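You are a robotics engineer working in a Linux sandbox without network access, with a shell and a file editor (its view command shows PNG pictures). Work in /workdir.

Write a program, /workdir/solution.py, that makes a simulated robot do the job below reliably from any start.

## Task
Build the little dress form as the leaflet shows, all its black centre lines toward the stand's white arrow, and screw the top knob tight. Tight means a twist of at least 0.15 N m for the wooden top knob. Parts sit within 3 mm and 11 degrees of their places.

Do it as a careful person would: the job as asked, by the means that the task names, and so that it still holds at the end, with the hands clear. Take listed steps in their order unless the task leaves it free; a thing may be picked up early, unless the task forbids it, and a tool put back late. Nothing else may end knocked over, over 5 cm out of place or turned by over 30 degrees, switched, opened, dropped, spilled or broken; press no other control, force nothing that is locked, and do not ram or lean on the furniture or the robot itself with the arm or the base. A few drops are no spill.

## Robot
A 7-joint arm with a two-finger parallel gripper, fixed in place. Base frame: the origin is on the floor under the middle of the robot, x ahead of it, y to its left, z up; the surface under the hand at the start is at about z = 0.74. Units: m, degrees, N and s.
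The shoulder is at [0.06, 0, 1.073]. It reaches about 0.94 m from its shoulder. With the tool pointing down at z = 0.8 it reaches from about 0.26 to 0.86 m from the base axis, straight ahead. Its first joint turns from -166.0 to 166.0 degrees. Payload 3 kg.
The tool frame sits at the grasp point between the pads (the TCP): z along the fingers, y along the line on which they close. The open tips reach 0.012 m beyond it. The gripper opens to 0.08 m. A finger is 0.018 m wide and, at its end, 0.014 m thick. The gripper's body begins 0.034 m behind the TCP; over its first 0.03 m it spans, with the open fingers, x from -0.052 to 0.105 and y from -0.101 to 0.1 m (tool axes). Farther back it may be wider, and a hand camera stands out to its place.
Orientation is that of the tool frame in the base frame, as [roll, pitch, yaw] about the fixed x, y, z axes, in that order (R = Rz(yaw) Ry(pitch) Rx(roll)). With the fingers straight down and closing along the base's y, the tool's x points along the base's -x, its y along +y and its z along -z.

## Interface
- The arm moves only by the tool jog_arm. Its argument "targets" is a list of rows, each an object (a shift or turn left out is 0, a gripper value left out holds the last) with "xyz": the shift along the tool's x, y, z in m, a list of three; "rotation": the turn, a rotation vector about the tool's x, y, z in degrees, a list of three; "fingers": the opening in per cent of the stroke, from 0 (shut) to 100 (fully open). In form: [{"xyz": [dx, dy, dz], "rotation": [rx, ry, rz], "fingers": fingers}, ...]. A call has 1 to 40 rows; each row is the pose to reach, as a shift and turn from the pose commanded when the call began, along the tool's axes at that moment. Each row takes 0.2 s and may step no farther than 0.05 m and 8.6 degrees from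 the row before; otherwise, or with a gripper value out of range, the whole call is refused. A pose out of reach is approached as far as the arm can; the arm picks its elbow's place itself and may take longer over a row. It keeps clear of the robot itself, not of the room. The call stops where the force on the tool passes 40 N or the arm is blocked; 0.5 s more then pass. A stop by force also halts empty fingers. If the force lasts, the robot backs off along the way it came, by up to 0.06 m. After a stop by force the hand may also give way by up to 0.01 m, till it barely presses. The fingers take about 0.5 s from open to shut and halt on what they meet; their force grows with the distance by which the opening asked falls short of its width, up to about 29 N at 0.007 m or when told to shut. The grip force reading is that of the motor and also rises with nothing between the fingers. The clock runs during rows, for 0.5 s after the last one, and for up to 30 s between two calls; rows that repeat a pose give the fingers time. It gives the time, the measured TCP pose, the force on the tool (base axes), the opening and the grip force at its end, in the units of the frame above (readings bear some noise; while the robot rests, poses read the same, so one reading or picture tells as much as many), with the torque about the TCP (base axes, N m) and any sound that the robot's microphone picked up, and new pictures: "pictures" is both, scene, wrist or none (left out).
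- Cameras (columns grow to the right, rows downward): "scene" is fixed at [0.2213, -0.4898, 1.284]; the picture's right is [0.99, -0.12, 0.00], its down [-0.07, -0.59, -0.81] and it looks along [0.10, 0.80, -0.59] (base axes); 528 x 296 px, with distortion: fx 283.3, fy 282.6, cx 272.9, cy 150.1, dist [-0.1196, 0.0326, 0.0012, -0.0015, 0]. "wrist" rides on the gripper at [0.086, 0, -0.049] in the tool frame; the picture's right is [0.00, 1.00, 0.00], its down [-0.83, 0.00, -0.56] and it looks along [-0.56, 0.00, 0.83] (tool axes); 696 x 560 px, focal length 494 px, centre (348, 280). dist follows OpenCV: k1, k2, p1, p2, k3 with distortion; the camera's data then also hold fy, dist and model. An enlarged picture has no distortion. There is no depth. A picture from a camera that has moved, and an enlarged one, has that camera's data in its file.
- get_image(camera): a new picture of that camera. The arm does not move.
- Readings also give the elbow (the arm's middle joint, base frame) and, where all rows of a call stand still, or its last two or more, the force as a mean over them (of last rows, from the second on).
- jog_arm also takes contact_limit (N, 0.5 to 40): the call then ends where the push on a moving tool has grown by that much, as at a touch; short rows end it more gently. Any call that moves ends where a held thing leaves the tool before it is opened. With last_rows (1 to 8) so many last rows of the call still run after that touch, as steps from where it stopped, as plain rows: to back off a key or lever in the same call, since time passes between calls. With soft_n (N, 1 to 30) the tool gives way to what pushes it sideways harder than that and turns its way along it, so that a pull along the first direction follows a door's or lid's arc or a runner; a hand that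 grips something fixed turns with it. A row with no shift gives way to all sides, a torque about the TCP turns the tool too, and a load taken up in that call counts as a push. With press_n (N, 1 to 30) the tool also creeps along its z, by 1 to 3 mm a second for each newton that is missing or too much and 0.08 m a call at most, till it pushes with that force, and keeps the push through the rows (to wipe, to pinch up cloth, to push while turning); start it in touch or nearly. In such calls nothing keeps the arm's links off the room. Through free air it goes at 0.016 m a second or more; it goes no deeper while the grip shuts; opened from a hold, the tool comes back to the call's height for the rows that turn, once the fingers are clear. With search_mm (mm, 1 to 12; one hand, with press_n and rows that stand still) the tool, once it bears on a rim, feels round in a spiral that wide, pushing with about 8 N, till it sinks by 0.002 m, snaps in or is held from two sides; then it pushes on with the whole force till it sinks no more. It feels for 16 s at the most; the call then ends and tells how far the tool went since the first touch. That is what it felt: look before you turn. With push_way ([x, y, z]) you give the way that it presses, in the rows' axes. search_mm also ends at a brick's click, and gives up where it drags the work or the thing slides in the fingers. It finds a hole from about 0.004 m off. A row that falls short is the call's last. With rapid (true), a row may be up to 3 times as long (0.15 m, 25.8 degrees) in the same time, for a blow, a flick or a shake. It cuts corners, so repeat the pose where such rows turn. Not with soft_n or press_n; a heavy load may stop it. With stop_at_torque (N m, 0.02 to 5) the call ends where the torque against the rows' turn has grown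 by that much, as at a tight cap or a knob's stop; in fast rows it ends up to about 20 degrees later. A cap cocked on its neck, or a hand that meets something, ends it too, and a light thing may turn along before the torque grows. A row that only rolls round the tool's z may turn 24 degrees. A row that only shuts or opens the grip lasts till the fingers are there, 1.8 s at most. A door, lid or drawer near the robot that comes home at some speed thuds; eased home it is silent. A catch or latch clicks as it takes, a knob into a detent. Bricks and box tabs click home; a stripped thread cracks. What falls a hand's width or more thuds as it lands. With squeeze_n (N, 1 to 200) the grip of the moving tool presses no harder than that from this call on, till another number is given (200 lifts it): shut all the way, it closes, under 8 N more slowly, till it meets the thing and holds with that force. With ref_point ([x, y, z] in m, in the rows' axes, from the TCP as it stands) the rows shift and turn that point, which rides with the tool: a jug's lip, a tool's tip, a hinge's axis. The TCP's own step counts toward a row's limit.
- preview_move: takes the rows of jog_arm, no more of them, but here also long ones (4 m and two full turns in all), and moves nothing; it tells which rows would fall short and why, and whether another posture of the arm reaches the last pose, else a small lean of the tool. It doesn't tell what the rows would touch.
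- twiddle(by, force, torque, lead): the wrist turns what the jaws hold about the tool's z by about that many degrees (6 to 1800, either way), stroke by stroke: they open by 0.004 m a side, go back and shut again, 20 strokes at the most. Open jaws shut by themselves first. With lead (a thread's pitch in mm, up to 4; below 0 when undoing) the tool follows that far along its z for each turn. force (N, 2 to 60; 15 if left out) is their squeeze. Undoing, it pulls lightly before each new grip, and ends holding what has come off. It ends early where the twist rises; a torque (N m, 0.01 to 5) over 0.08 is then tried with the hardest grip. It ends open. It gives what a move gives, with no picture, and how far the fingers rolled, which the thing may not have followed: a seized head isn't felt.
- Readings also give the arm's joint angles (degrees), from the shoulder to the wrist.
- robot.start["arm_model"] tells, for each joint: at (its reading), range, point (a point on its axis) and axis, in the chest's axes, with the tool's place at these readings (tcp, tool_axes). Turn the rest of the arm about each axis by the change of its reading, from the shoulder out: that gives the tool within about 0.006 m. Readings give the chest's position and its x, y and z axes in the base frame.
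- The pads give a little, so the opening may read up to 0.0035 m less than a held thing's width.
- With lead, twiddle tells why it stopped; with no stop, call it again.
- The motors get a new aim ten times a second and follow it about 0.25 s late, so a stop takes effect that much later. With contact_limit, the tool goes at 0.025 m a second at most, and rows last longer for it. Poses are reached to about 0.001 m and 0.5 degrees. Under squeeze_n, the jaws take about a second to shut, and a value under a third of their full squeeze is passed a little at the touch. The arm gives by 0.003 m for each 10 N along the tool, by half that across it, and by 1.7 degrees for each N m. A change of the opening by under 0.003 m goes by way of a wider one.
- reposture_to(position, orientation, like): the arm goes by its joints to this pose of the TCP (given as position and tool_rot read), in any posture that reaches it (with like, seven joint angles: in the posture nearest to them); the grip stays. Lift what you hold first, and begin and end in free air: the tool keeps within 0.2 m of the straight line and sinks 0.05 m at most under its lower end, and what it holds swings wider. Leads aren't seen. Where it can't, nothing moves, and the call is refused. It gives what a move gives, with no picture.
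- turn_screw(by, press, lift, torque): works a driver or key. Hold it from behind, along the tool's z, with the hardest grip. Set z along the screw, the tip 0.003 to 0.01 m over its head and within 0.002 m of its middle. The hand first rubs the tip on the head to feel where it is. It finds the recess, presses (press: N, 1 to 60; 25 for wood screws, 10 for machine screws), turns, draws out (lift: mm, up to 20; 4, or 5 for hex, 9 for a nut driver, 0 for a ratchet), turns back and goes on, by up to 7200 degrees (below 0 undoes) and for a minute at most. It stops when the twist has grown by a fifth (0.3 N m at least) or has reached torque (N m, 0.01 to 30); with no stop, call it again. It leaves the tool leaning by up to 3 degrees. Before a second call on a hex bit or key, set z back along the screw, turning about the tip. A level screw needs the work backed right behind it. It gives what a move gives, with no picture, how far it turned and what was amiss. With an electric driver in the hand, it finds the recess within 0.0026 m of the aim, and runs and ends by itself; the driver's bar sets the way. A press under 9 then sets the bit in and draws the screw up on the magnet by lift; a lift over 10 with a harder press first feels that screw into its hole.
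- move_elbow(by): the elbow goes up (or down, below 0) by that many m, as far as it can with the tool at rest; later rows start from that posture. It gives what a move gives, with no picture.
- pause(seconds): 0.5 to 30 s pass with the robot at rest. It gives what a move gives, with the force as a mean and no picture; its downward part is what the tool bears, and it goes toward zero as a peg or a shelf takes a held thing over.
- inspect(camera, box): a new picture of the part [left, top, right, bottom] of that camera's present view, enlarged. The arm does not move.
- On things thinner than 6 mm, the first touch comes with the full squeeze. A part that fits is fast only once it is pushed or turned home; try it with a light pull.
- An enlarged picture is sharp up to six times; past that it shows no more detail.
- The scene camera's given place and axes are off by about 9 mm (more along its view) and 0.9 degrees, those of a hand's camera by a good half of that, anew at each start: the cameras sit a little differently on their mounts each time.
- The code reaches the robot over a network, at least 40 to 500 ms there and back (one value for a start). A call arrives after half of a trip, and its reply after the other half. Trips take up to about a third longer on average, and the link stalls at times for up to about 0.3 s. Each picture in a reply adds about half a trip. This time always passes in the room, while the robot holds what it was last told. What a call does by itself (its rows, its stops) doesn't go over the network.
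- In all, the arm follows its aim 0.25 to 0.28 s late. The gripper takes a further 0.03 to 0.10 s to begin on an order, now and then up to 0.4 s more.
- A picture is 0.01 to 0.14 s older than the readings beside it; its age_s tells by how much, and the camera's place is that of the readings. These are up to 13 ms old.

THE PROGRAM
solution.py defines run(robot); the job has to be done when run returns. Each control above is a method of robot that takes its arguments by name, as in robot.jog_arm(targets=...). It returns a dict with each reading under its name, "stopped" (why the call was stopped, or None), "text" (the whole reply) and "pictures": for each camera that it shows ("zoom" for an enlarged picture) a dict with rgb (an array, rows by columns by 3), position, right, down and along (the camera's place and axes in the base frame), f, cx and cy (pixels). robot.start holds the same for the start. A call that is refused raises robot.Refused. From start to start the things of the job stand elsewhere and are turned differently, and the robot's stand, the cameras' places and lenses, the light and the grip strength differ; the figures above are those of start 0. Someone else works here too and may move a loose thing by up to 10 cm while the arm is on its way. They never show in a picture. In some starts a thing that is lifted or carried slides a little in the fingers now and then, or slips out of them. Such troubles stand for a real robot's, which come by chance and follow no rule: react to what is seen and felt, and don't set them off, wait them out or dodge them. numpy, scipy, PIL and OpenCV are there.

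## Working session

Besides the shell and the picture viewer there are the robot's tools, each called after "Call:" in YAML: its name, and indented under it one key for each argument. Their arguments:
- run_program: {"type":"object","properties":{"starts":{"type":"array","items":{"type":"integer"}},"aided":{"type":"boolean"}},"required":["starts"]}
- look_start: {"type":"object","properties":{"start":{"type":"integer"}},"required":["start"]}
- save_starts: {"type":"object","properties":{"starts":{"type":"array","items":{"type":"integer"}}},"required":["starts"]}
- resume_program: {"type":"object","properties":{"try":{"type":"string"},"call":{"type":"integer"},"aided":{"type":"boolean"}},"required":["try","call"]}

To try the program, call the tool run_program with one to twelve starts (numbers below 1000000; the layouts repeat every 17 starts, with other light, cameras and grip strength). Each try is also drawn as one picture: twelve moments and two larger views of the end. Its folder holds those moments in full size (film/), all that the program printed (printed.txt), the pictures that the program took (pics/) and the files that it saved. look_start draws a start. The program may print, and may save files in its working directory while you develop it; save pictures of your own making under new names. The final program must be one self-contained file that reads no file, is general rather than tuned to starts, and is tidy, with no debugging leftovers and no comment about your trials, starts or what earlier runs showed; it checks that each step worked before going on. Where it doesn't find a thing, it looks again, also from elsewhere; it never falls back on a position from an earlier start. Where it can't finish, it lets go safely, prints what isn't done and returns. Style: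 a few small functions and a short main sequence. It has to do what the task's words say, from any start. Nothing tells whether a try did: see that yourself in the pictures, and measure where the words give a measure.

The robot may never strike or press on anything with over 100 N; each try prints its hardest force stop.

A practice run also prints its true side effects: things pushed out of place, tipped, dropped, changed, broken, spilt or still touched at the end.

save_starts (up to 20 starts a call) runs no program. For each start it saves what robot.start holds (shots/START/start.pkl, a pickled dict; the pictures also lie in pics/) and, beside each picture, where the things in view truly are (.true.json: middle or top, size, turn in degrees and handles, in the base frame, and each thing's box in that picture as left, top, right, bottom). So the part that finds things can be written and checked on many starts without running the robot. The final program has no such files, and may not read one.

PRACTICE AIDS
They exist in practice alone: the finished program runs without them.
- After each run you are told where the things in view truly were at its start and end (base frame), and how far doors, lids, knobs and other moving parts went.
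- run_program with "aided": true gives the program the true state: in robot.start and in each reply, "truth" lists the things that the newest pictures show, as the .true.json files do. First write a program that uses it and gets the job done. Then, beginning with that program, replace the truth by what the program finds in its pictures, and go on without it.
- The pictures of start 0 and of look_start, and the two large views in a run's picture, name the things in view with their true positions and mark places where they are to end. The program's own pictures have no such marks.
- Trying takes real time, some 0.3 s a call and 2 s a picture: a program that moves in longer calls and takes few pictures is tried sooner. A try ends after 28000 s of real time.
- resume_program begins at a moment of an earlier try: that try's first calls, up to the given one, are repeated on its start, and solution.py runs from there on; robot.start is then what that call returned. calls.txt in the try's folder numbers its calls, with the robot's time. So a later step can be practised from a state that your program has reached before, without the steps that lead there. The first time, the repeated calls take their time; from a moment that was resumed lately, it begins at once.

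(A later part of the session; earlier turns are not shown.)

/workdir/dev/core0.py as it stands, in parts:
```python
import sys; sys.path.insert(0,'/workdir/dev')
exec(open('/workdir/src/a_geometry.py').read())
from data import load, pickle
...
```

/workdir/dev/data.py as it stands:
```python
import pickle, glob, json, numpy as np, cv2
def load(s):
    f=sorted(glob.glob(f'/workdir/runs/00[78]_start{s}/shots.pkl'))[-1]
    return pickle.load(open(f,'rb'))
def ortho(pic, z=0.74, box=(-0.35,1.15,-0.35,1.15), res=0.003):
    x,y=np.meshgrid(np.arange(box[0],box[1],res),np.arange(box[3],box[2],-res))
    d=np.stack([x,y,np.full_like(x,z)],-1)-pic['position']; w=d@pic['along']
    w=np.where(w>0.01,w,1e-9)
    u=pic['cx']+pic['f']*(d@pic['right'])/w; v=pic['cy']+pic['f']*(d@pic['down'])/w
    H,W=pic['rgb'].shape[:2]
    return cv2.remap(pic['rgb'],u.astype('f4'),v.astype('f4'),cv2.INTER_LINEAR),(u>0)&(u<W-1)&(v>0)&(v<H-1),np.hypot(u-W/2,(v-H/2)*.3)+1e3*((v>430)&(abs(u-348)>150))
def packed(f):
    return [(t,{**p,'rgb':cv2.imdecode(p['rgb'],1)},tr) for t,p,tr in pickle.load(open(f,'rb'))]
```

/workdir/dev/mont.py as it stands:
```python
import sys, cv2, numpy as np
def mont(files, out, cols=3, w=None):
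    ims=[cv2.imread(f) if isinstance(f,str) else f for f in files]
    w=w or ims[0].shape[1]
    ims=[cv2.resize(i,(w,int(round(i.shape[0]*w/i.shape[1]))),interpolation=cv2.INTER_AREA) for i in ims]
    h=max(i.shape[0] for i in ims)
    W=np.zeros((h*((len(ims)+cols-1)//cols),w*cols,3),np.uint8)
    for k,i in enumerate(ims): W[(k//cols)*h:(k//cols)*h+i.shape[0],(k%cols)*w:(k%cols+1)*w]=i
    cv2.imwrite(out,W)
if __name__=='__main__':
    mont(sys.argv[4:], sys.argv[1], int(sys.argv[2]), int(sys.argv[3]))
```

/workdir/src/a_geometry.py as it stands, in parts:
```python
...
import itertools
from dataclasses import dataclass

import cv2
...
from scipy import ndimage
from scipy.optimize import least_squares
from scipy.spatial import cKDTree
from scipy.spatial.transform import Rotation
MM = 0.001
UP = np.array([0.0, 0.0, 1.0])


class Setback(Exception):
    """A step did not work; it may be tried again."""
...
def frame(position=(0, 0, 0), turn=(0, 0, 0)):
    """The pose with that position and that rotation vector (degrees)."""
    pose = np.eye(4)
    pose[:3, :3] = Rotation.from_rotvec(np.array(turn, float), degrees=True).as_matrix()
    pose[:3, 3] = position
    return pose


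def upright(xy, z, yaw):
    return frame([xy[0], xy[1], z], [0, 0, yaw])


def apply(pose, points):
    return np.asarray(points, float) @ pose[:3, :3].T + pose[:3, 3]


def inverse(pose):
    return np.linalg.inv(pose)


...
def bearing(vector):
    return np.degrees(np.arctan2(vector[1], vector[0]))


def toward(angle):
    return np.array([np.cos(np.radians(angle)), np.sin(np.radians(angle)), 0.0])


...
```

View /workdir/m.png

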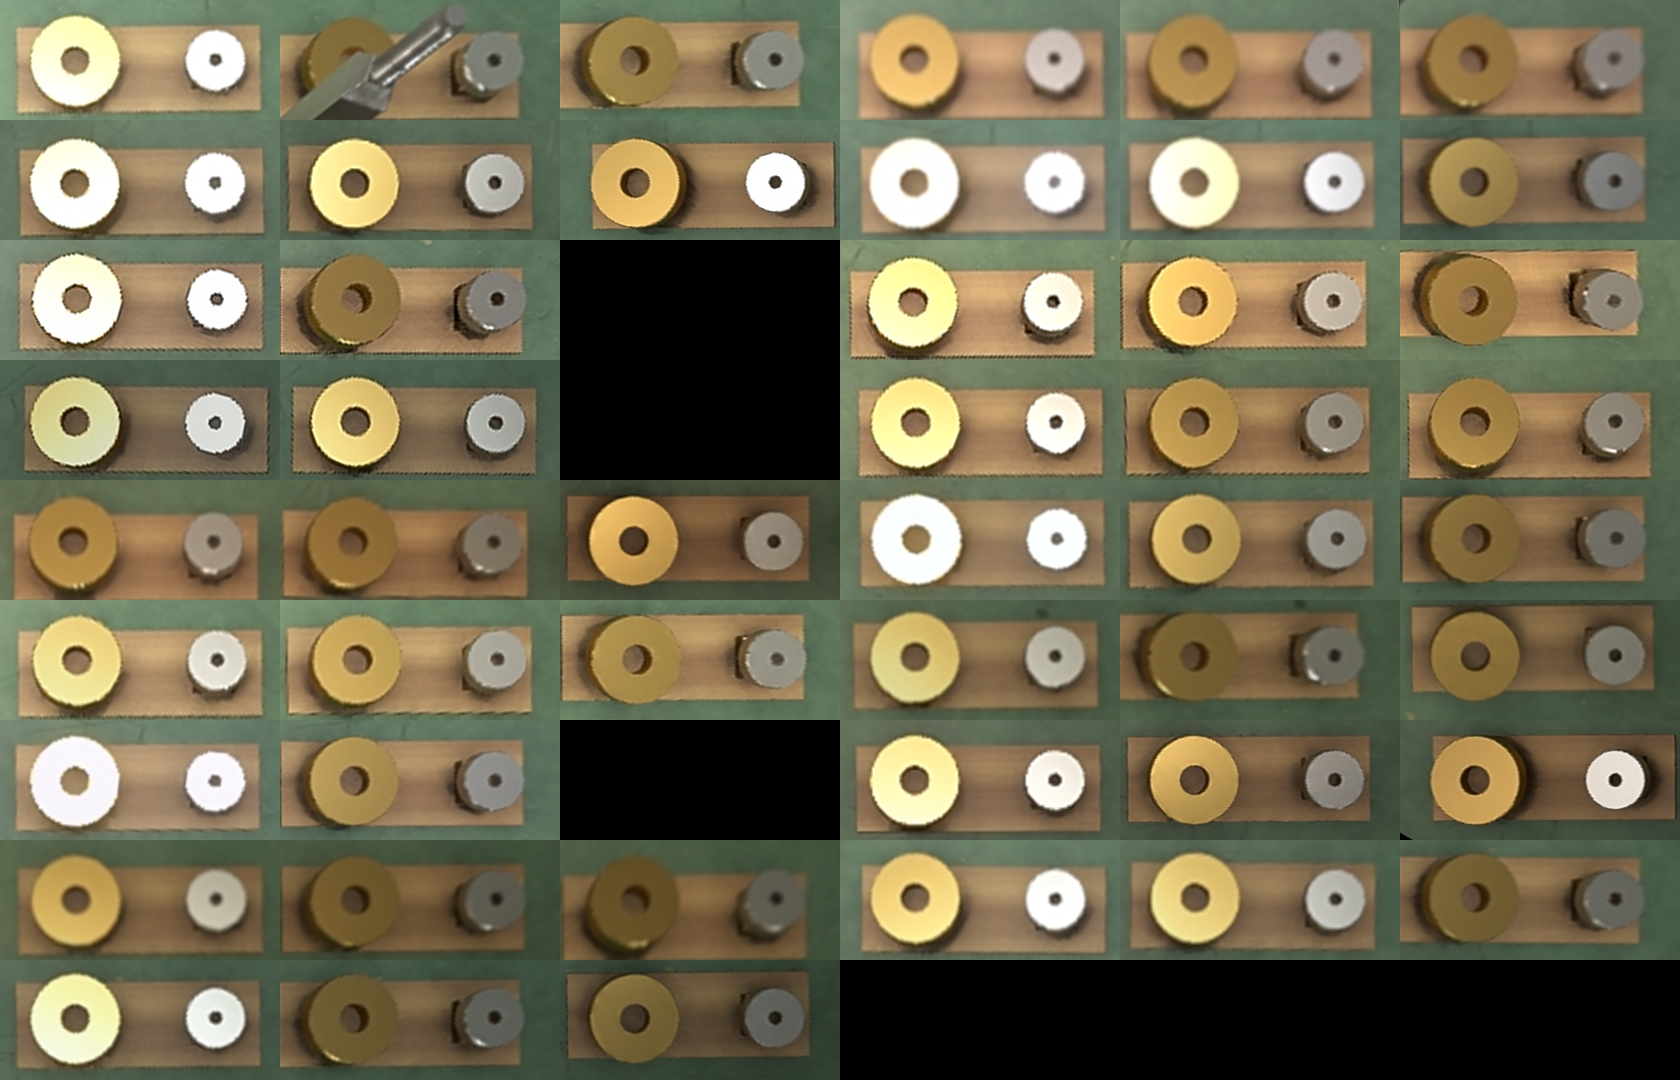

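```bash
cd /workdir && python3 - <<'E'
s=open('src/a_geometry.py').read()
s=s.replace("from scipy.optimize import least_squares\n","").replace("from dataclasses import dataclass\n","from dataclasses import dataclass, replace\n")
s=s.replace("UP = np.array([0.0, 0.0, 1.0])\n","UP = np.array([0.0, 0.0, 1.0])\nTABLE_Z = 0.74\nARM_ROOT = np.array([0.06, 0.0, 1.073])\n")
open('src/a_geometry.py','w').write(s)
E
cat > src/b_shapes.py <<'E'


# ---------------------------------------------------------------- what the things look like
# Sizes are in mm; a thing's x points to its front and its z up from its foot.
# A paint is two tones (see `tones`), relative to the table cloth: as it looks dull and in glare.

def paint(*tone, glare=None):
    return np.array([*tone, *(glare or tone)], float)


LINEN, BLACK, HOLE = paint(0.33, 0.5, 0), paint(-0.55, 0.42, 0.1), paint(-0.48, 0.6, -0.12)
BEECH, WALNUT, BORE = paint(0.13, 0.71, -0.12), paint(-0.2, 1.03, -0.1), paint(-0.25, 0.72, -0.1)
IRON, WHITE, POST = paint(-0.2, 0.37, 0.19), paint(0.47, 0.38, 0.17), paint(0.1, 0.1, 0.05)
BRASS, STEEL = paint(0, 0.75, -0.5, glare=(0.6, 0.45, 0)), paint(0, 0.37, 0.17, glare=(0.55, 0.37, 0.17))
BLUE, RED, GREEN, YELLOW = paint(0, -0.2, 0.75), paint(-0.05, 1.9, 0), paint(-0.1, -0.3, -0.35), paint(0.25, 0.8, -0.65)
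SHADE = paint(-0.42, -0.06, -0.03)


class Shape:
    """A pile of flat painted plates. Drawn from the lowest up, they hide one another rightly."""

    def __init__(self, plates):
        self.heights = MM * np.array([z for z, _, _ in plates], float)
        self.paints = np.array([colour for _, _, colour in plates], np.float32)
        self.points = MM * np.vstack([np.column_stack([rim, np.full(len(rim), z)]) for z, rim, _ in plates])
        self.starts = np.cumsum([0] + [len(rim) for _, rim, _ in plates])
        self.low, self.high = self.points.min(0), self.points.max(0)
        self.corners = np.array(list(itertools.product(*zip(self.low, self.high))))
        self.cloud = self.points[np.unique(np.round(self.points / (4 * MM)), axis=0, return_index=True)[1]]


def oval(a, b, power=2.0):
    rays = np.array([toward(angle)[:2] for angle in range(0, 360, 10)])
    return rays / np.sum(abs(rays) ** power, 1, keepdims=True) ** (1 / power) * [a, b]


def oblong(a, b):
    return np.array([[a, b], [-a, b], [-a, -b], [a, -b]], float)


def loft(profile, rim, colour, at=(0, 0)):
    """Plates through rows of (height, half depth, half width); steep walls lie in shade."""
    heights, depths, widths = np.array(profile, float).T
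    z = np.linspace(heights[0], heights[-1], int(np.ptp(heights) / 0.75) + 2)
    a, b = np.interp(z, heights, depths), np.interp(z, heights, widths)
    shade = 1 - np.sin(np.arctan(-np.gradient((a + b) / 2, z))).clip(0)
    shade[-1] = 0
    return [(z[i], rim(a[i], b[i]) + at, colour + shade[i] * SHADE) for i in range(len(z))]


def block(a, b, low, high, colour, at=(0, 0)):
    return loft([(low, a, b), (high, a, b)], oblong, colour, at)


def turned(profile, colour, at=(0, 0)):
    return loft([(z, radius, radius) for z, radius in profile], oval, colour, at)


def section(profile, band=None, line_on_top=True):
    """A linen slice of the body, with its band, its black centre line and its square hole."""
    top, plates = profile[-1][0], []
    for z, rim, colour in loft(profile, lambda a, b: oval(a, b, 2.5), LINEN):
        if band is not None and abs(z - top / 2) < 2.6:
            colour = colour - LINEN + band
        front = rim[:, 0].max()
        back = 5.5 if line_on_top else front - (3 if z < top else 0)
        plates += [(z, rim, colour), (z, oblong((front - back) / 2, 1.6) + [(front + back) / 2, 0], BLACK)]
    return plates + [(top, oblong(5.5, 5.5), HOLE)]


def ring(radius, bore, colour):
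    return turned([(0, radius), (6, radius)], colour) + [(6, oval(bore, bore), BORE)]


def socket(y):
    return block(6.2, 6.2, 17, 25, BRASS, (0, y)) + [(25, oblong(3.5, 3.5) + (0, y), HOLE)]


SHAPES = {name: Shape(plates) for name, plates in {
    'brass ring': ring(22.5, 7.5, BRASS),
    'hip': section([(0, 27, 44), (18, 28, 46), (36, 25.5, 42)], BLUE),
    'waist': section([(0, 25.5, 42), (16, 24, 39), (32, 24.5, 40)], RED),
    'rib': section([(0, 24.5, 40), (14, 26, 42), (28, 27.5, 44.5)], GREEN),
    'chest': section([(0, 27.5, 44.5), (16, 29, 48), (32, 27, 49)], YELLOW),
    'shoulder': section([(0, 27, 49), (6, 26, 50), (13, 24, 55), (18, 22, 53), (24, 18, 38), (30, 14, 18)],
                        line_on_top=False) + socket(43) + socket(-43),
    'neck': section([(0, 16, 17.5), (8, 14.5, 15), (20, 14.5, 14.5)]),
    'steel ring': ring(15, 3.5, STEEL),
    'knob': turned([(0, 8), (10, 8), (14, 13.5), (23.5, 13.5), (28.5, 9), (31, 2)], WALNUT),
    'arm': turned([(-136, 6.5), (-70, 9.5), (-10, 12), (0, 11), (7, 6)], LINEN, (25, 0))
           + block(11, 4.8, 0.5, 3.5, STEEL, (7, 0)) + block(3, 3, -20, 0.4, STEEL),
    'stand': turned([(0, 66), (5, 66), (6, 64), (22, 10), (22.1, 9), (50, 9)], IRON)
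             + [(16, np.array([[58, 0], [36, 10], [36, -10]]), WHITE)]
             + loft([(50, 5, 5), (226, 5, 5), (231, 2.5, 2.5)], oblong, POST)
             + turned([(231, 3), (248, 3), (249, 2)], STEEL),
    'ring rest': block(62.5, 22, 0, 2, BEECH) + block(11, 11, 2, 8, BEECH, (-32, 0)) + block(11, 11, 2, 8, BEECH, (37.5, 0)),
    'arm rest': block(35, 35, 0, 10, IRON) + block(12, 12, 10, 132, BEECH) + block(26.5, 12, 132, 160, BEECH),
}.items()}


@dataclass(eq=False)
class Thing:
    kind: str
    pose: np.ndarray
    agreement: float = 0.0

    @property
    def shape(self):
        return SHAPES[self.kind]

    @property
    def place(self):
        return self.pose[:3, 3]
E
cat > src/c_vision.py <<'E'


# ---------------------------------------------------------------- fitting shapes to pictures

def tones(rgb):
    """Brightness, redness and blueness as logarithms, so that a change of light only shifts them."""
    red, green, blue = np.moveaxis(np.log(np.asarray(rgb, np.float32) + 12), -1, 0)
    return np.stack([(red + green + blue) / 5, 2 * (red - green), 1.2 * (blue - green)], -1)


def sample(image, spots):
    return cv2.remap(image, spots.astype(np.float32), None, cv2.INTER_LINEAR)


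@dataclass
class View:
    """A picture in tones, the pixels that no finger hides (`seen`), and the camera that took it."""
    image: np.ndarray
    seen: np.ndarray
    camera: np.ndarray
    focal: float
    centre: np.ndarray

    def pixels(self, points):
        local = (points - self.camera[:3, 3]) @ self.camera[:3, :3]
        return self.centre + self.focal * local[..., :2] / np.maximum(local[..., 2:], 0.005)

    def shows(self, points):
        return sample(self.seen, self.pixels(np.atleast_2d(points))[None])[0] > 0

    def window(self, points, grain, margin):
        """The part of the picture around the points, with pixels no finer than `grain` there."""
        native = np.median(np.linalg.norm(points - self.camera[:3, 3], axis=1)) / self.focal
        scale = min(1.0, native / grain)
        spots = self.pixels(points)
        low = np.maximum(spots.min(0) - margin / scale, 0).astype(int)
        high = np.minimum(spots.max(0) + margin / scale, self.seen.shape[::-1]).astype(int)
        if min(high - low) * scale < 8:
            return None
        image, seen = (cv2.resize(layer[low[1]:high[1], low[0]:high[0]], None, fx=scale, fy=scale,
                                  interpolation=cv2.INTER_AREA) for layer in (self.image, self.seen))
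        return View(image, seen, self.camera, self.focal * scale, (self.centre - low + 0.5) * scale - 0.5)


def draw(things, view, fine=2):
    """How the view would show the things on the cloth: paints, and each pixel's height on the first thing."""
    size, plates = np.array(view.seen.shape[::-1]), []
    for thing in things:
        bounds = view.pixels(apply(thing.pose, thing.shape.corners))
        if all(bounds.max(0) > 0) and all(bounds.min(0) < size):
            shape = thing.shape
            spots = (((view.pixels(apply(thing.pose, shape.points)) + 0.5) * fine - 0.5) * 16).round().astype(np.int32)
            plates += [(thing.place[2] + z, spots[a:b], colour, z if thing is things[0] else np.nan)
                       for z, a, b, colour in zip(shape.heights, shape.starts, shape.starts[1:], shape.paints)]
    plates.sort(key=lambda plate: plate[0])
    canvas = np.zeros(fine * size[::-1], np.uint16)
    for number, plate in enumerate(plates, 1):
        cv2.fillConvexPoly(canvas, plate[1], number, shift=4)
    paints = np.array([np.zeros(6)] + [plate[2] for plate in plates], np.float32)
    heights = np.array([np.nan] + [plate[3] for plate in plates])
    topmost = cv2.dilate(canvas, np.ones((fine + 2, fine + 2)))[fine // 2::fine, fine // 2::fine]
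    return cv2.resize(paints.take(canvas, 0), None, fx=1 / fine, fy=1 / fine, interpolation=cv2.INTER_LINEAR), heights[topmost]


def outline(drawn, usable):
    """Pixels on the sharp edges of a drawing, and the direction across each."""
    dx, dy = (cv2.Sobel(drawn, -1, *order, scale=1 / 8) for order in ((1, 0), (0, 1)))
    xx, xy, yy = (np.einsum('rck,rck->rc', a, b) for a, b in ((dx, dx), (dx, dy), (dy, dy)))
    strength = np.hypot(xx - yy, 2 * xy)
    rows, columns = np.nonzero((strength > 0.14 ** 2) & usable)
    angle = np.arctan2(2 * xy[rows, columns], (xx - yy)[rows, columns]) / 2
    spots, normals = np.column_stack([columns, rows]), np.column_stack([np.cos(angle), np.sin(angle)])
    if not len(spots):
        return spots, normals
    crest = strength[rows, columns] >= sample(strength, spots[:, None] + [[-1], [1]] * normals[:, None]).max(1)
    return spots[crest], normals[crest]


@dataclass
class Edges:
    """Points on a thing's edges, and the lines of a view on which they were found."""
    view: View
    points: np.ndarray
    normals: np.ndarray
    found: np.ndarray
    weights: np.ndarray
    agreement: np.ndarray


def match_edges(thing, around, view, grain, reach):
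    """Seeks each drawn edge of the thing in the picture, up to `reach` pixels to either side."""
    view = view.window(apply(thing.pose, thing.shape.cloud), grain, reach + 6)
    if view is None:
        return None
    drawn, heights = draw([thing, *around], view)
    drawn = cv2.GaussianBlur(drawn, (0, 0), 0.7)
    spots, normals = outline(drawn, np.isfinite(heights) & (cv2.erode(view.seen, np.ones((5, 5)), borderValue=0) > 0))
    if len(spots) < 12:
        return None

    def slopes(image, half):
        return np.diff(sample(image, spots[:, None] + np.arange(-half, half + 1)[:, None] * normals[:, None]), axis=1)

    wanted = np.stack([slopes(drawn[..., :3], 2), slopes(drawn[..., 3:], 2)])
    wanted /= np.linalg.norm(wanted, axis=(2, 3), keepdims=True) + 0.01
    shown = slopes(cv2.GaussianBlur(view.image, (0, 0), 0.6), reach + 2)
    shown = np.lib.stride_tricks.sliding_window_view(shown, 4, axis=1)
    overlap = np.einsum('lnkc,nsck->lns', wanted, shown).max(0)
    likeness = overlap / np.sqrt((shown ** 2).sum((2, 3)) + 0.06 ** 2)
    shifts, each = np.arange(-reach, reach + 1), np.arange(len(spots))
    best = np.argmax(likeness + 0.3 * np.tanh(3 * overlap) - 0.2 * (shifts / reach) ** 2, 1).clip(1, 2 * reach - 1)
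    left, peak, right = (overlap[each, best + k] for k in (-1, 0, 1))
    shift = shifts[best] + np.clip((right - left) / np.maximum(4 * peak - 2 * left - 2 * right, 1e-6), -1, 1)
    camera = inverse(thing.pose) @ view.camera
    rays = np.column_stack([(spots - view.centre) / view.focal, np.ones(len(spots))]) @ camera[:3, :3].T
    points = camera[:3, 3] + rays * ((heights[spots[:, 1], spots[:, 0]] - camera[2, 3]) / rays[:, 2])[:, None]
    weights = np.clip(2 * likeness[each, best] - 0.8, 0, 1) * min(1, 100 / len(spots))
    return Edges(view, points, normals, spots + shift[:, None] * normals, weights, likeness[:, reach].clip(0))


def edge_equations(edges, pose, pivot, camera):
    """The misses in pixels, and their slopes by a step (mm, degrees) of the pivot and of the camera."""
    seen = apply(inverse(camera) @ pose, edges.points)
    flat = seen[:, :2] / seen[:, 2:]
    misses = np.sum((edges.view.centre + edges.view.focal * flat - edges.found) * edges.normals, 1)
    slope = np.column_stack([edges.normals, -np.sum(edges.normals * flat, 1)]) * edges.view.focal / seen[:, 2:]
    own, lever = slope @ camera[:3, :3].T @ pivot[:3, :3], apply(inverse(pivot) @ pose, edges.points)
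    degree = np.radians(1)
    return misses, np.hstack([own * MM, np.cross(lever, own) * degree, -slope * MM, -np.cross(seen, slope) * degree])


def nudge(step):
    return frame(step[:3] * MM, step[3:])


FIXED, ON_TABLE = (0,) * 6, (20, 20, 0, 0, 0, 20)
ROUGH, FINE = ((2 * MM, 5), (1.2 * MM, 3), (0.8 * MM, 2)), ((1.2 * MM, 5), (0.6 * MM, 4), (0.3 * MM, 3), (0.3 * MM, 2))


def adjust(things, views, stages, play=ON_TABLE, around=(), pivot=None, camera_play=FIXED):
    """Moves the things, and the camera on its mount, till the drawn edges lie on the pictured ones.

    A play is the freedom along and about the axes of the pivot, in mm and degrees. Returns the
    camera's step and the evidence: above 0 where more edges were found than missed.
    """
    starts, pivots = [t.pose for t in things], [t.pose if pivot is None else pivot for t in things]
    scale, steps = np.array([*play * len(things), *camera_play], float), np.zeros(6 * len(things) + 6)
    shift = np.eye(4)
    for grain, reach in stages:
        matches = [(i, view.camera, edges) for i, thing in enumerate(things) for view in views
                   if (edges := match_edges(thing, [t for t in (*things, *around) if t is not thing],
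                                            replace(view, camera=view.camera @ shift), grain, reach))]
        for tolerance in (reach / 2, reach / 3, reach / 4, reach / 4):
            normal, pull = np.eye(len(steps)), -steps
            for i, camera, edges in matches:
                own = np.r_[6 * i:6 * i + 6, len(steps) - 6:len(steps)]
                misses, slopes = edge_equations(edges, things[i].pose, pivots[i], camera @ shift)
                slopes, weights = slopes * scale[own], edges.weights / (1 + (misses / tolerance) ** 2)
                normal[np.ix_(own, own)] += slopes.T * weights @ slopes
                pull[own] -= slopes.T * weights @ misses
            steps = steps + np.linalg.solve(normal, pull)
            *moves, shift = (nudge(step) for step in (steps * scale).reshape(-1, 6))
            for thing, start, centre, move in zip(things, starts, pivots, moves):
                thing.pose = centre @ move @ inverse(centre) @ start
    evidence = 0.0
    for i, thing in enumerate(things):
        agreement = np.concatenate([np.zeros(5)] + [edges.agreement for j, _, edges in matches if j == i])
        thing.agreement, evidence = agreement.mean(), evidence + np.sum(agreement - 0.45)
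    return shift, evidence
E
cat > src/d_table.py <<'E'


# ---------------------------------------------------------------- the table and what stands on it

CELL = 4 * MM
CELLS = np.stack(np.meshgrid(np.arange(-0.6, 1.15, CELL), np.arange(-0.7, 1.15, CELL), [TABLE_Z + 3 * MM]), -1)[:, :, 0]


def disc(cells):
    return cv2.getStructuringElement(cv2.MORPH_ELLIPSE, (cells, cells))


class Table:
    """A chart of the table: its edges, and where the pictures show bare cloth or something unknown."""

    def __init__(self, views, known=()):
        hues = [cv2.GaussianBlur(view.image[..., 1:], (0, 0), 1.2) for view in views]
        every = np.vstack([hue[::4, ::4].reshape(-1, 2) for hue in hues])
        cloth = np.median(every[every[:, 0] < np.percentile(every[:, 0], 12) + 0.07], 0)
        self.bare, looked = np.zeros((2, *CELLS.shape[:2]), bool)
        for view, hue in zip(views, hues):
            spots, seen = view.pixels(CELLS), view.seen.copy()
            green = (hue[..., 0] < cloth[0] + 0.19) & (abs(hue[..., 1] - cloth[1]) < 0.12) & (seen > 0)
            self.bare |= cv2.morphologyEx(sample(green.astype(np.uint8), spots), cv2.MORPH_OPEN, disc(4)) > 0
            for thing in known:
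                cover = cv2.convexHull(view.pixels(apply(thing.pose, thing.shape.cloud)).astype(np.int32))
                cv2.fillConvexPoly(seen, cover, 0)
            looked |= cv2.erode(sample(seen, spots), disc(7)) > 0
        self.find_edges()
        local = apply(inverse(self.pose), CELLS)[..., :2]
        self.inside = np.all((local > 2 * CELL) & (local < self.size - 2 * CELL), -1)
        self.covered = cv2.morphologyEx((self.inside & looked & ~self.bare).astype(np.uint8), cv2.MORPH_OPEN, disc(3))

    def find_edges(self):
        """The table's pose (at its near right corner, x into its depth) and size, as far as seen."""
        pieces, _ = ndimage.label(self.bare)
        cloth = CELLS[pieces == np.argmax(np.bincount(pieces[self.bare]))]
        rim = cv2.approxPolyDP(cv2.convexHull(cloth[:, :2].astype(np.float32)), 2 * CELL, True)[:, 0]
        sides = np.roll(rim, -1, 0) - rim
        inward = np.column_stack([-sides[:, 1], sides[:, 0]])
        facing = np.sum(inward * (rim - ARM_ROOT[:2]), 1) > 0
        turn = upright((0, 0), TABLE_Z, bearing(inward[np.argmax(np.linalg.norm(sides, axis=1) * facing)]))
        local = apply(inverse(turn), cloth)[:, :2]
        self.pose, self.size = turn @ frame([*local.min(0), 0]), np.ptp(local, axis=0)

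    def blobs(self):
        """The middle and the half width of everything that covers the cloth."""
        width = cv2.GaussianBlur(cv2.distanceTransform(self.covered, cv2.DIST_L2, 5) * CELL, (0, 0), 1)
        peaks, count = ndimage.label((width >= cv2.dilate(width, disc(11))) & (width > CELL))
        return [(CELLS[peaks == k].mean(0), width[peaks == k].max()) for k in range(1, count + 1)]

    def walls(self):
        """Points on walls, which may stand at all edges but the near one."""
        (depth, length), heights = self.size, np.arange(0, 0.7, 0.02)
        foot = [(x, y) for x in np.arange(-0.3, depth, 0.015) for y in (0, length)]
        foot += [(depth, y) for y in np.arange(0, length, 0.015)]
        return apply(self.pose, [(x, y, z) for x, y in foot for z in heights])

    def clutter(self):
        """Points on unknown things: small ones are low, a large one is a leaflet that leans back."""
        pieces, count = ndimage.label(self.covered)
        clouds = [np.zeros((0, 3))]
        for k in range(1, count + 1):
            local = apply(inverse(self.pose), CELLS[pieces == k])
            local[:, 2] = 0.025
            if len(local) * CELL ** 2 > 0.012:
                strips = ((local[:, 1] - local[:, 1].min()) / (3 * CELL)).astype(int)
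                foot = np.asarray(ndimage.minimum(local[:, 0], strips, np.arange(strips.max() + 1)))
                local[:, 2] = (local[:, 0] - foot[strips]) / np.tan(np.radians(27))
            clouds.append(apply(self.pose, local[local[:, 2] < 0.29]))
        return np.vstack(clouds)


RIDERS = {
    'ring rest': {'brass ring': frame([-0.032, 0, 0.008]), 'steel ring': frame([0.0375, 0, 0.008])},
    'arm rest': {'first arm': frame([0.017, 0, 0.16], [0, 3, 0]), 'second arm': frame([-0.017, 0, 0.16], [0, 0, 180]) @ frame(turn=[0, 3, 0])},
}
YAWS = {'knob': [0], 'brass ring': [0], 'steel ring': [0], 'arm rest': range(0, 180, 12)}


def guess_poses(kind, place, views):
    """The poses near a place at which the drawn thing resembles the steepest view most, best first."""
    shape = SHAPES[kind]
    foot = place + shape.corners.max(0) * [0, 0, 0] + np.linalg.norm(shape.high[:2]) * np.array([toward(a) for a in range(0, 360, 45)])
    view = max(views, key=lambda v: v.shows(foot * 0.7 + place * 0.3).mean() - np.linalg.norm((v.camera[:3, 3] - place)[:2]))
    top = place + min(shape.high[2], 0.03) * UP
    grain = max(shape.high[:2]) / 22
    window = view.window(np.vstack([foot, foot + top - place]), grain, 0.018 / grain)
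    if window is None:
        return []
    margin, guesses = int(0.016 / grain), []
    for yaw in YAWS.get(kind, range(0, 360, 12)):
        drawn = draw([Thing(kind, upright(place, place[2], yaw))], window, 1)[0][margin:-margin, margin:-margin]
        if min(drawn.shape[:2]) < 6:
            return []
        pattern = cv2.GaussianBlur(drawn[..., :3] + drawn[..., 3:], (0, 0), 0.7)
        _, likeness, _, corner = cv2.minMaxLoc(cv2.matchTemplate(window.image, pattern, cv2.TM_CCOEFF_NORMED))
        ray = window.camera[:3, :3] @ [*(window.pixels(top) + corner - margin - window.centre) / window.focal, 1]
        spot = window.camera[:3, 3] + ray * (top[2] - window.camera[2, 3]) / ray[2]
        guesses.append((likeness, upright(spot, place[2], yaw)))
    return sorted(guesses, key=lambda guess: -guess[0])
E
cat > dev/core.py <<'E'
import os; os.environ['OMP_NUM_THREADS']=os.environ['OPENBLAS_NUM_THREADS']='1'
import sys, glob, time; sys.path.insert(0,'/workdir/dev')
_m=sys.modules['__main__']
for _f in sorted(glob.glob('/workdir/src/*.py')): exec(compile(open(_f).read(),_f,'exec'),_m.__dict__)
cv2.setNumThreads(1)
from data import load, pickle, packed
from mont import mont
from multiprocessing import Pool
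def mkview(pic, mount=np.eye(4), blind=True):
    g=np.eye(4); g[:3,:3]=Rotation.from_matrix(np.column_stack([pic['right'],pic['down'],pic['along']])).as_matrix(); g[:3,3]=pic['position']
    v=View(tones(pic['rgb']),np.ones(pic['rgb'].shape[:2],np.uint8),g@mount,pic['f'],np.array([pic['cx'],pic['cy']])-.5); v.rgb=pic['rgb']; v.given=g
    if blind and pic['f']<500: v.seen[420:,:190]=0; v.seen[420:,500:]=0
    return v
def rect(v,T,half,res):
    x,y=np.meshgrid(np.arange(-half[0],half[0],res)+res/2,-(np.arange(-half[1],half[1],res)+res/2))
    return cv2.remap(v.rgb,v.pixels(apply(T,np.stack([x,y,0*x],-1))).astype('f4'),None,cv2.INTER_CUBIC)
def grid(im,n):
    im=np.clip(im*(230/np.percentile(im,98)),0,255).astype('u1')[:,:,::-1].copy(); H,W=im.shape[:2]
    for k in range(W//2%n,W,n): im[::4,k]=(255,255,255) if k!=W//2 else (0,0,255)
    for k in range(H//2%n,H,n): im[k,::4]=(255,255,255) if k!=H//2 else (0,0,255)
    return im
def overlay(v,things,size=None,crop=True,up=2,around=()):
    im=np.clip(v.rgb*(230/np.percentile(v.rgb,98)),0,255).astype('u1')[:,:,::-1]; im=cv2.resize(im,None,fx=up,fy=up,interpolation=cv2.INTER_CUBIC); P=[]
    im[cv2.resize(v.seen,None,fx=up,fy=up)==0]//=2
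    for t in things:
        w=View(None,np.ones((560*up,696*up),'u1'),v.camera,v.focal*up,(v.centre+.5)*up-.5)
        d,h=draw([t]+[o for o in [*things,*around] if o is not t],w,1); s,n=outline(cv2.GaussianBlur(d,(0,0),.7),np.isfinite(h))
        if len(s): im[s[::2,1],s[::2,0]]=(255,0,255); P.append(s)
    if crop and P:
        P=np.vstack(P); c=(P.min(0)+P.max(0))//2; r=int(np.ptp(P,axis=0).max()*.55)+10
        im=cv2.getRectSubPix(im,(2*r,2*r),(float(c[0]),float(c[1])))
    return cv2.resize(im,(size,size),interpolation=cv2.INTER_AREA if im.shape[0]>size else cv2.INTER_CUBIC) if size else im
NAMES={'hip section':'hip','waist section':'waist','rib section':'rib','chest section':'chest','shoulder section':'shoulder','neck section':'neck','wooden top knob':'knob','form stand':'stand','brass seat ring':'brass ring','steel neck ring':'steel ring','ring rest':'ring rest','arm rest':'arm rest'}
def true_pose(t):
    return upright(t['centre'],t['foot_top_z'][0],t['yaw']-(0 if 'rest' in t['name'] else 90))
def chart(T):
    im=np.dstack([T.covered*200,T.bare*120+T.inside*50,T.covered*200]).astype('u1')
    for p,r in T.blobs(): cv2.circle(im,(int((p[0]+.6)/CELL),int((p[1]+.7)/CELL)),int(r/CELL),(0,255,255))
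    return im[::-1][:400,40:].copy()
E
cat > dev/m6.py <<'E'
exec(open('dev/core.py').read())
R=pickle.load(open('dev/cal.pkl','rb')); ims=[]
for s in range(17,34):
    sh,T=load(s); V=[mkview(o['pictures']['wrist']) for _,o in sh]; V=V[:3]+V[4:7]
    t=time.time(); C=Table(V); B=C.blobs(); ims.append(chart(C)); o=[]
    for k,n in NAMES.items():
        if 'ring' in n[5:]: continue
        d,r=min((np.linalg.norm(p[:2]-T[k]['centre'][:2]),r) for p,r in B); o.append(f'{n[:4]} {d*1e3:.0f}/{r*1e3:.0f}')
    print(s,round(time.time()-t,1),len(B),round(bearing(C.pose[:,0]),1),C.size.round(2),' '.join(o))
mont(ims,'m.png',5)
E
python3 dev/m6.py
```

```text
17 0.3 32 43.9 [0.61 1.39] hip 17/27 wais 11/24 rib 11/24 ches 15/24 shou 10/25 neck 12/13 knob 13/6 stan 2/52 ring 6/17 arm  18/28
18 0.2 24 44.9 [0.59 1.44] hip 6/25 wais 7/21 rib 15/24 ches 20/25 shou 2/25 neck 9/10 knob 7/5 stan 10/48 ring 18/19 arm  8/28
19 0.2 23 44.6 [0.6  1.38] hip 10/27 wais 7/23 rib 11/30 ches 15/25 shou 13/25 neck 10/12 knob 7/6 stan 8/54 ring 23/22 arm  10/27
20 0.2 23 44.4 [0.59 1.33] hip 7/26 wais 6/26 rib 2/26 ches 17/30 shou 4/23 neck 7/12 knob 5/8 stan 11/51 ring 23/22 arm  8/30
21 0.2 17 90.6 [0.6  1.15] hip 17/31 wais 9/20 rib 11/33 ches 6/26 shou 6/18 neck 8/14 knob 96/12 stan 3/52 ring 29/18 arm  6/28
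22 0.2 25 44.5 [0.61 1.39] hip 9/26 wais 4/22 rib 8/22 ches 8/26 shou 17/24 neck 6/9 knob 97/14 stan 8/48 ring 33/21 arm  18/30
23 0.2 23 44.9 [0.6  1.35] hip 11/22 wais 5/19 rib 3/19 ches 18/31 shou 5/22 neck 7/11 knob 86/19 stan 9/49 ring 21/17 arm  10/28
24 0.2 24 44.8 [0.6  1.42] hip 6/22 wais 6/24 rib 2/24 ches 13/30 shou 12/24 neck 6/12 knob 5/5 stan 4/55 ring 26/21 arm  1/28
25 0.2 23 44.9 [0.59 1.48] hip 9/28 wais 11/27 rib 13/25 ches 4/27 shou 15/27 neck 5/13 knob 11/6 stan 3/52 ring 27/20 arm  7/31
26 0.2 30 44.8 [0.59 1.43] hip 3/26 wais 14/28 rib 10/28 ches 5/26 shou 9/26 neck 6/13 knob 9/6 stan 3/55 ring 23/21 arm  10/30
27 0.2 25 45.4 [0.59 1.43] hip 13/26 wais 9/22 rib 5/27 ches 15/27 shou 8/25 neck 11/11 knob 110/53 stan 7/53 ring 17/20 arm  13/26
28 0.2 26 45.4 [0.6 1.4] hip 5/23 wais 11/26 rib 8/24 ches 6/26 shou 2/24 neck 5/13 knob 111/47 stan 10/47 ring 29/17 arm  6/27
29 0.2 27 45.7 [0.6  1.24] hip 10/26 wais 25/31 rib 25/31 ches 10/28 shou 34/23 neck 8/10 knob 9/5 stan 6/52 ring 9/19 arm  19/28
30 0.1 23 45.6 [0.58 1.24] hip 16/29 wais 8/25 rib 14/28 ches 21/27 shou 9/20 neck 9/11 knob 6/9 stan 4/52 ring 33/19 arm  7/26
31 0.2 26 45.0 [0.59 1.53] hip 5/26 wais 9/32 rib 10/26 ches 7/29 shou 7/24 neck 1/13 knob 2/8 stan 2/56 ring 22/19 arm  11/33
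32 0.2 29 45.0 [0.59 1.38] hip 12/25 wais 13/26 rib 14/28 ches 13/31 shou 6/24 neck 6/11 knob 9/7 stan 6/54 ring 26/22 arm  23/32
33 0.2 31 45.0 [0.59 1.44] hip 3/25 wais 9/27 rib 13/27 ches 4/29 shou 16/25 neck 3/13 knob 3/8 stan 4/54 ring 33/22 arm  13/17
```

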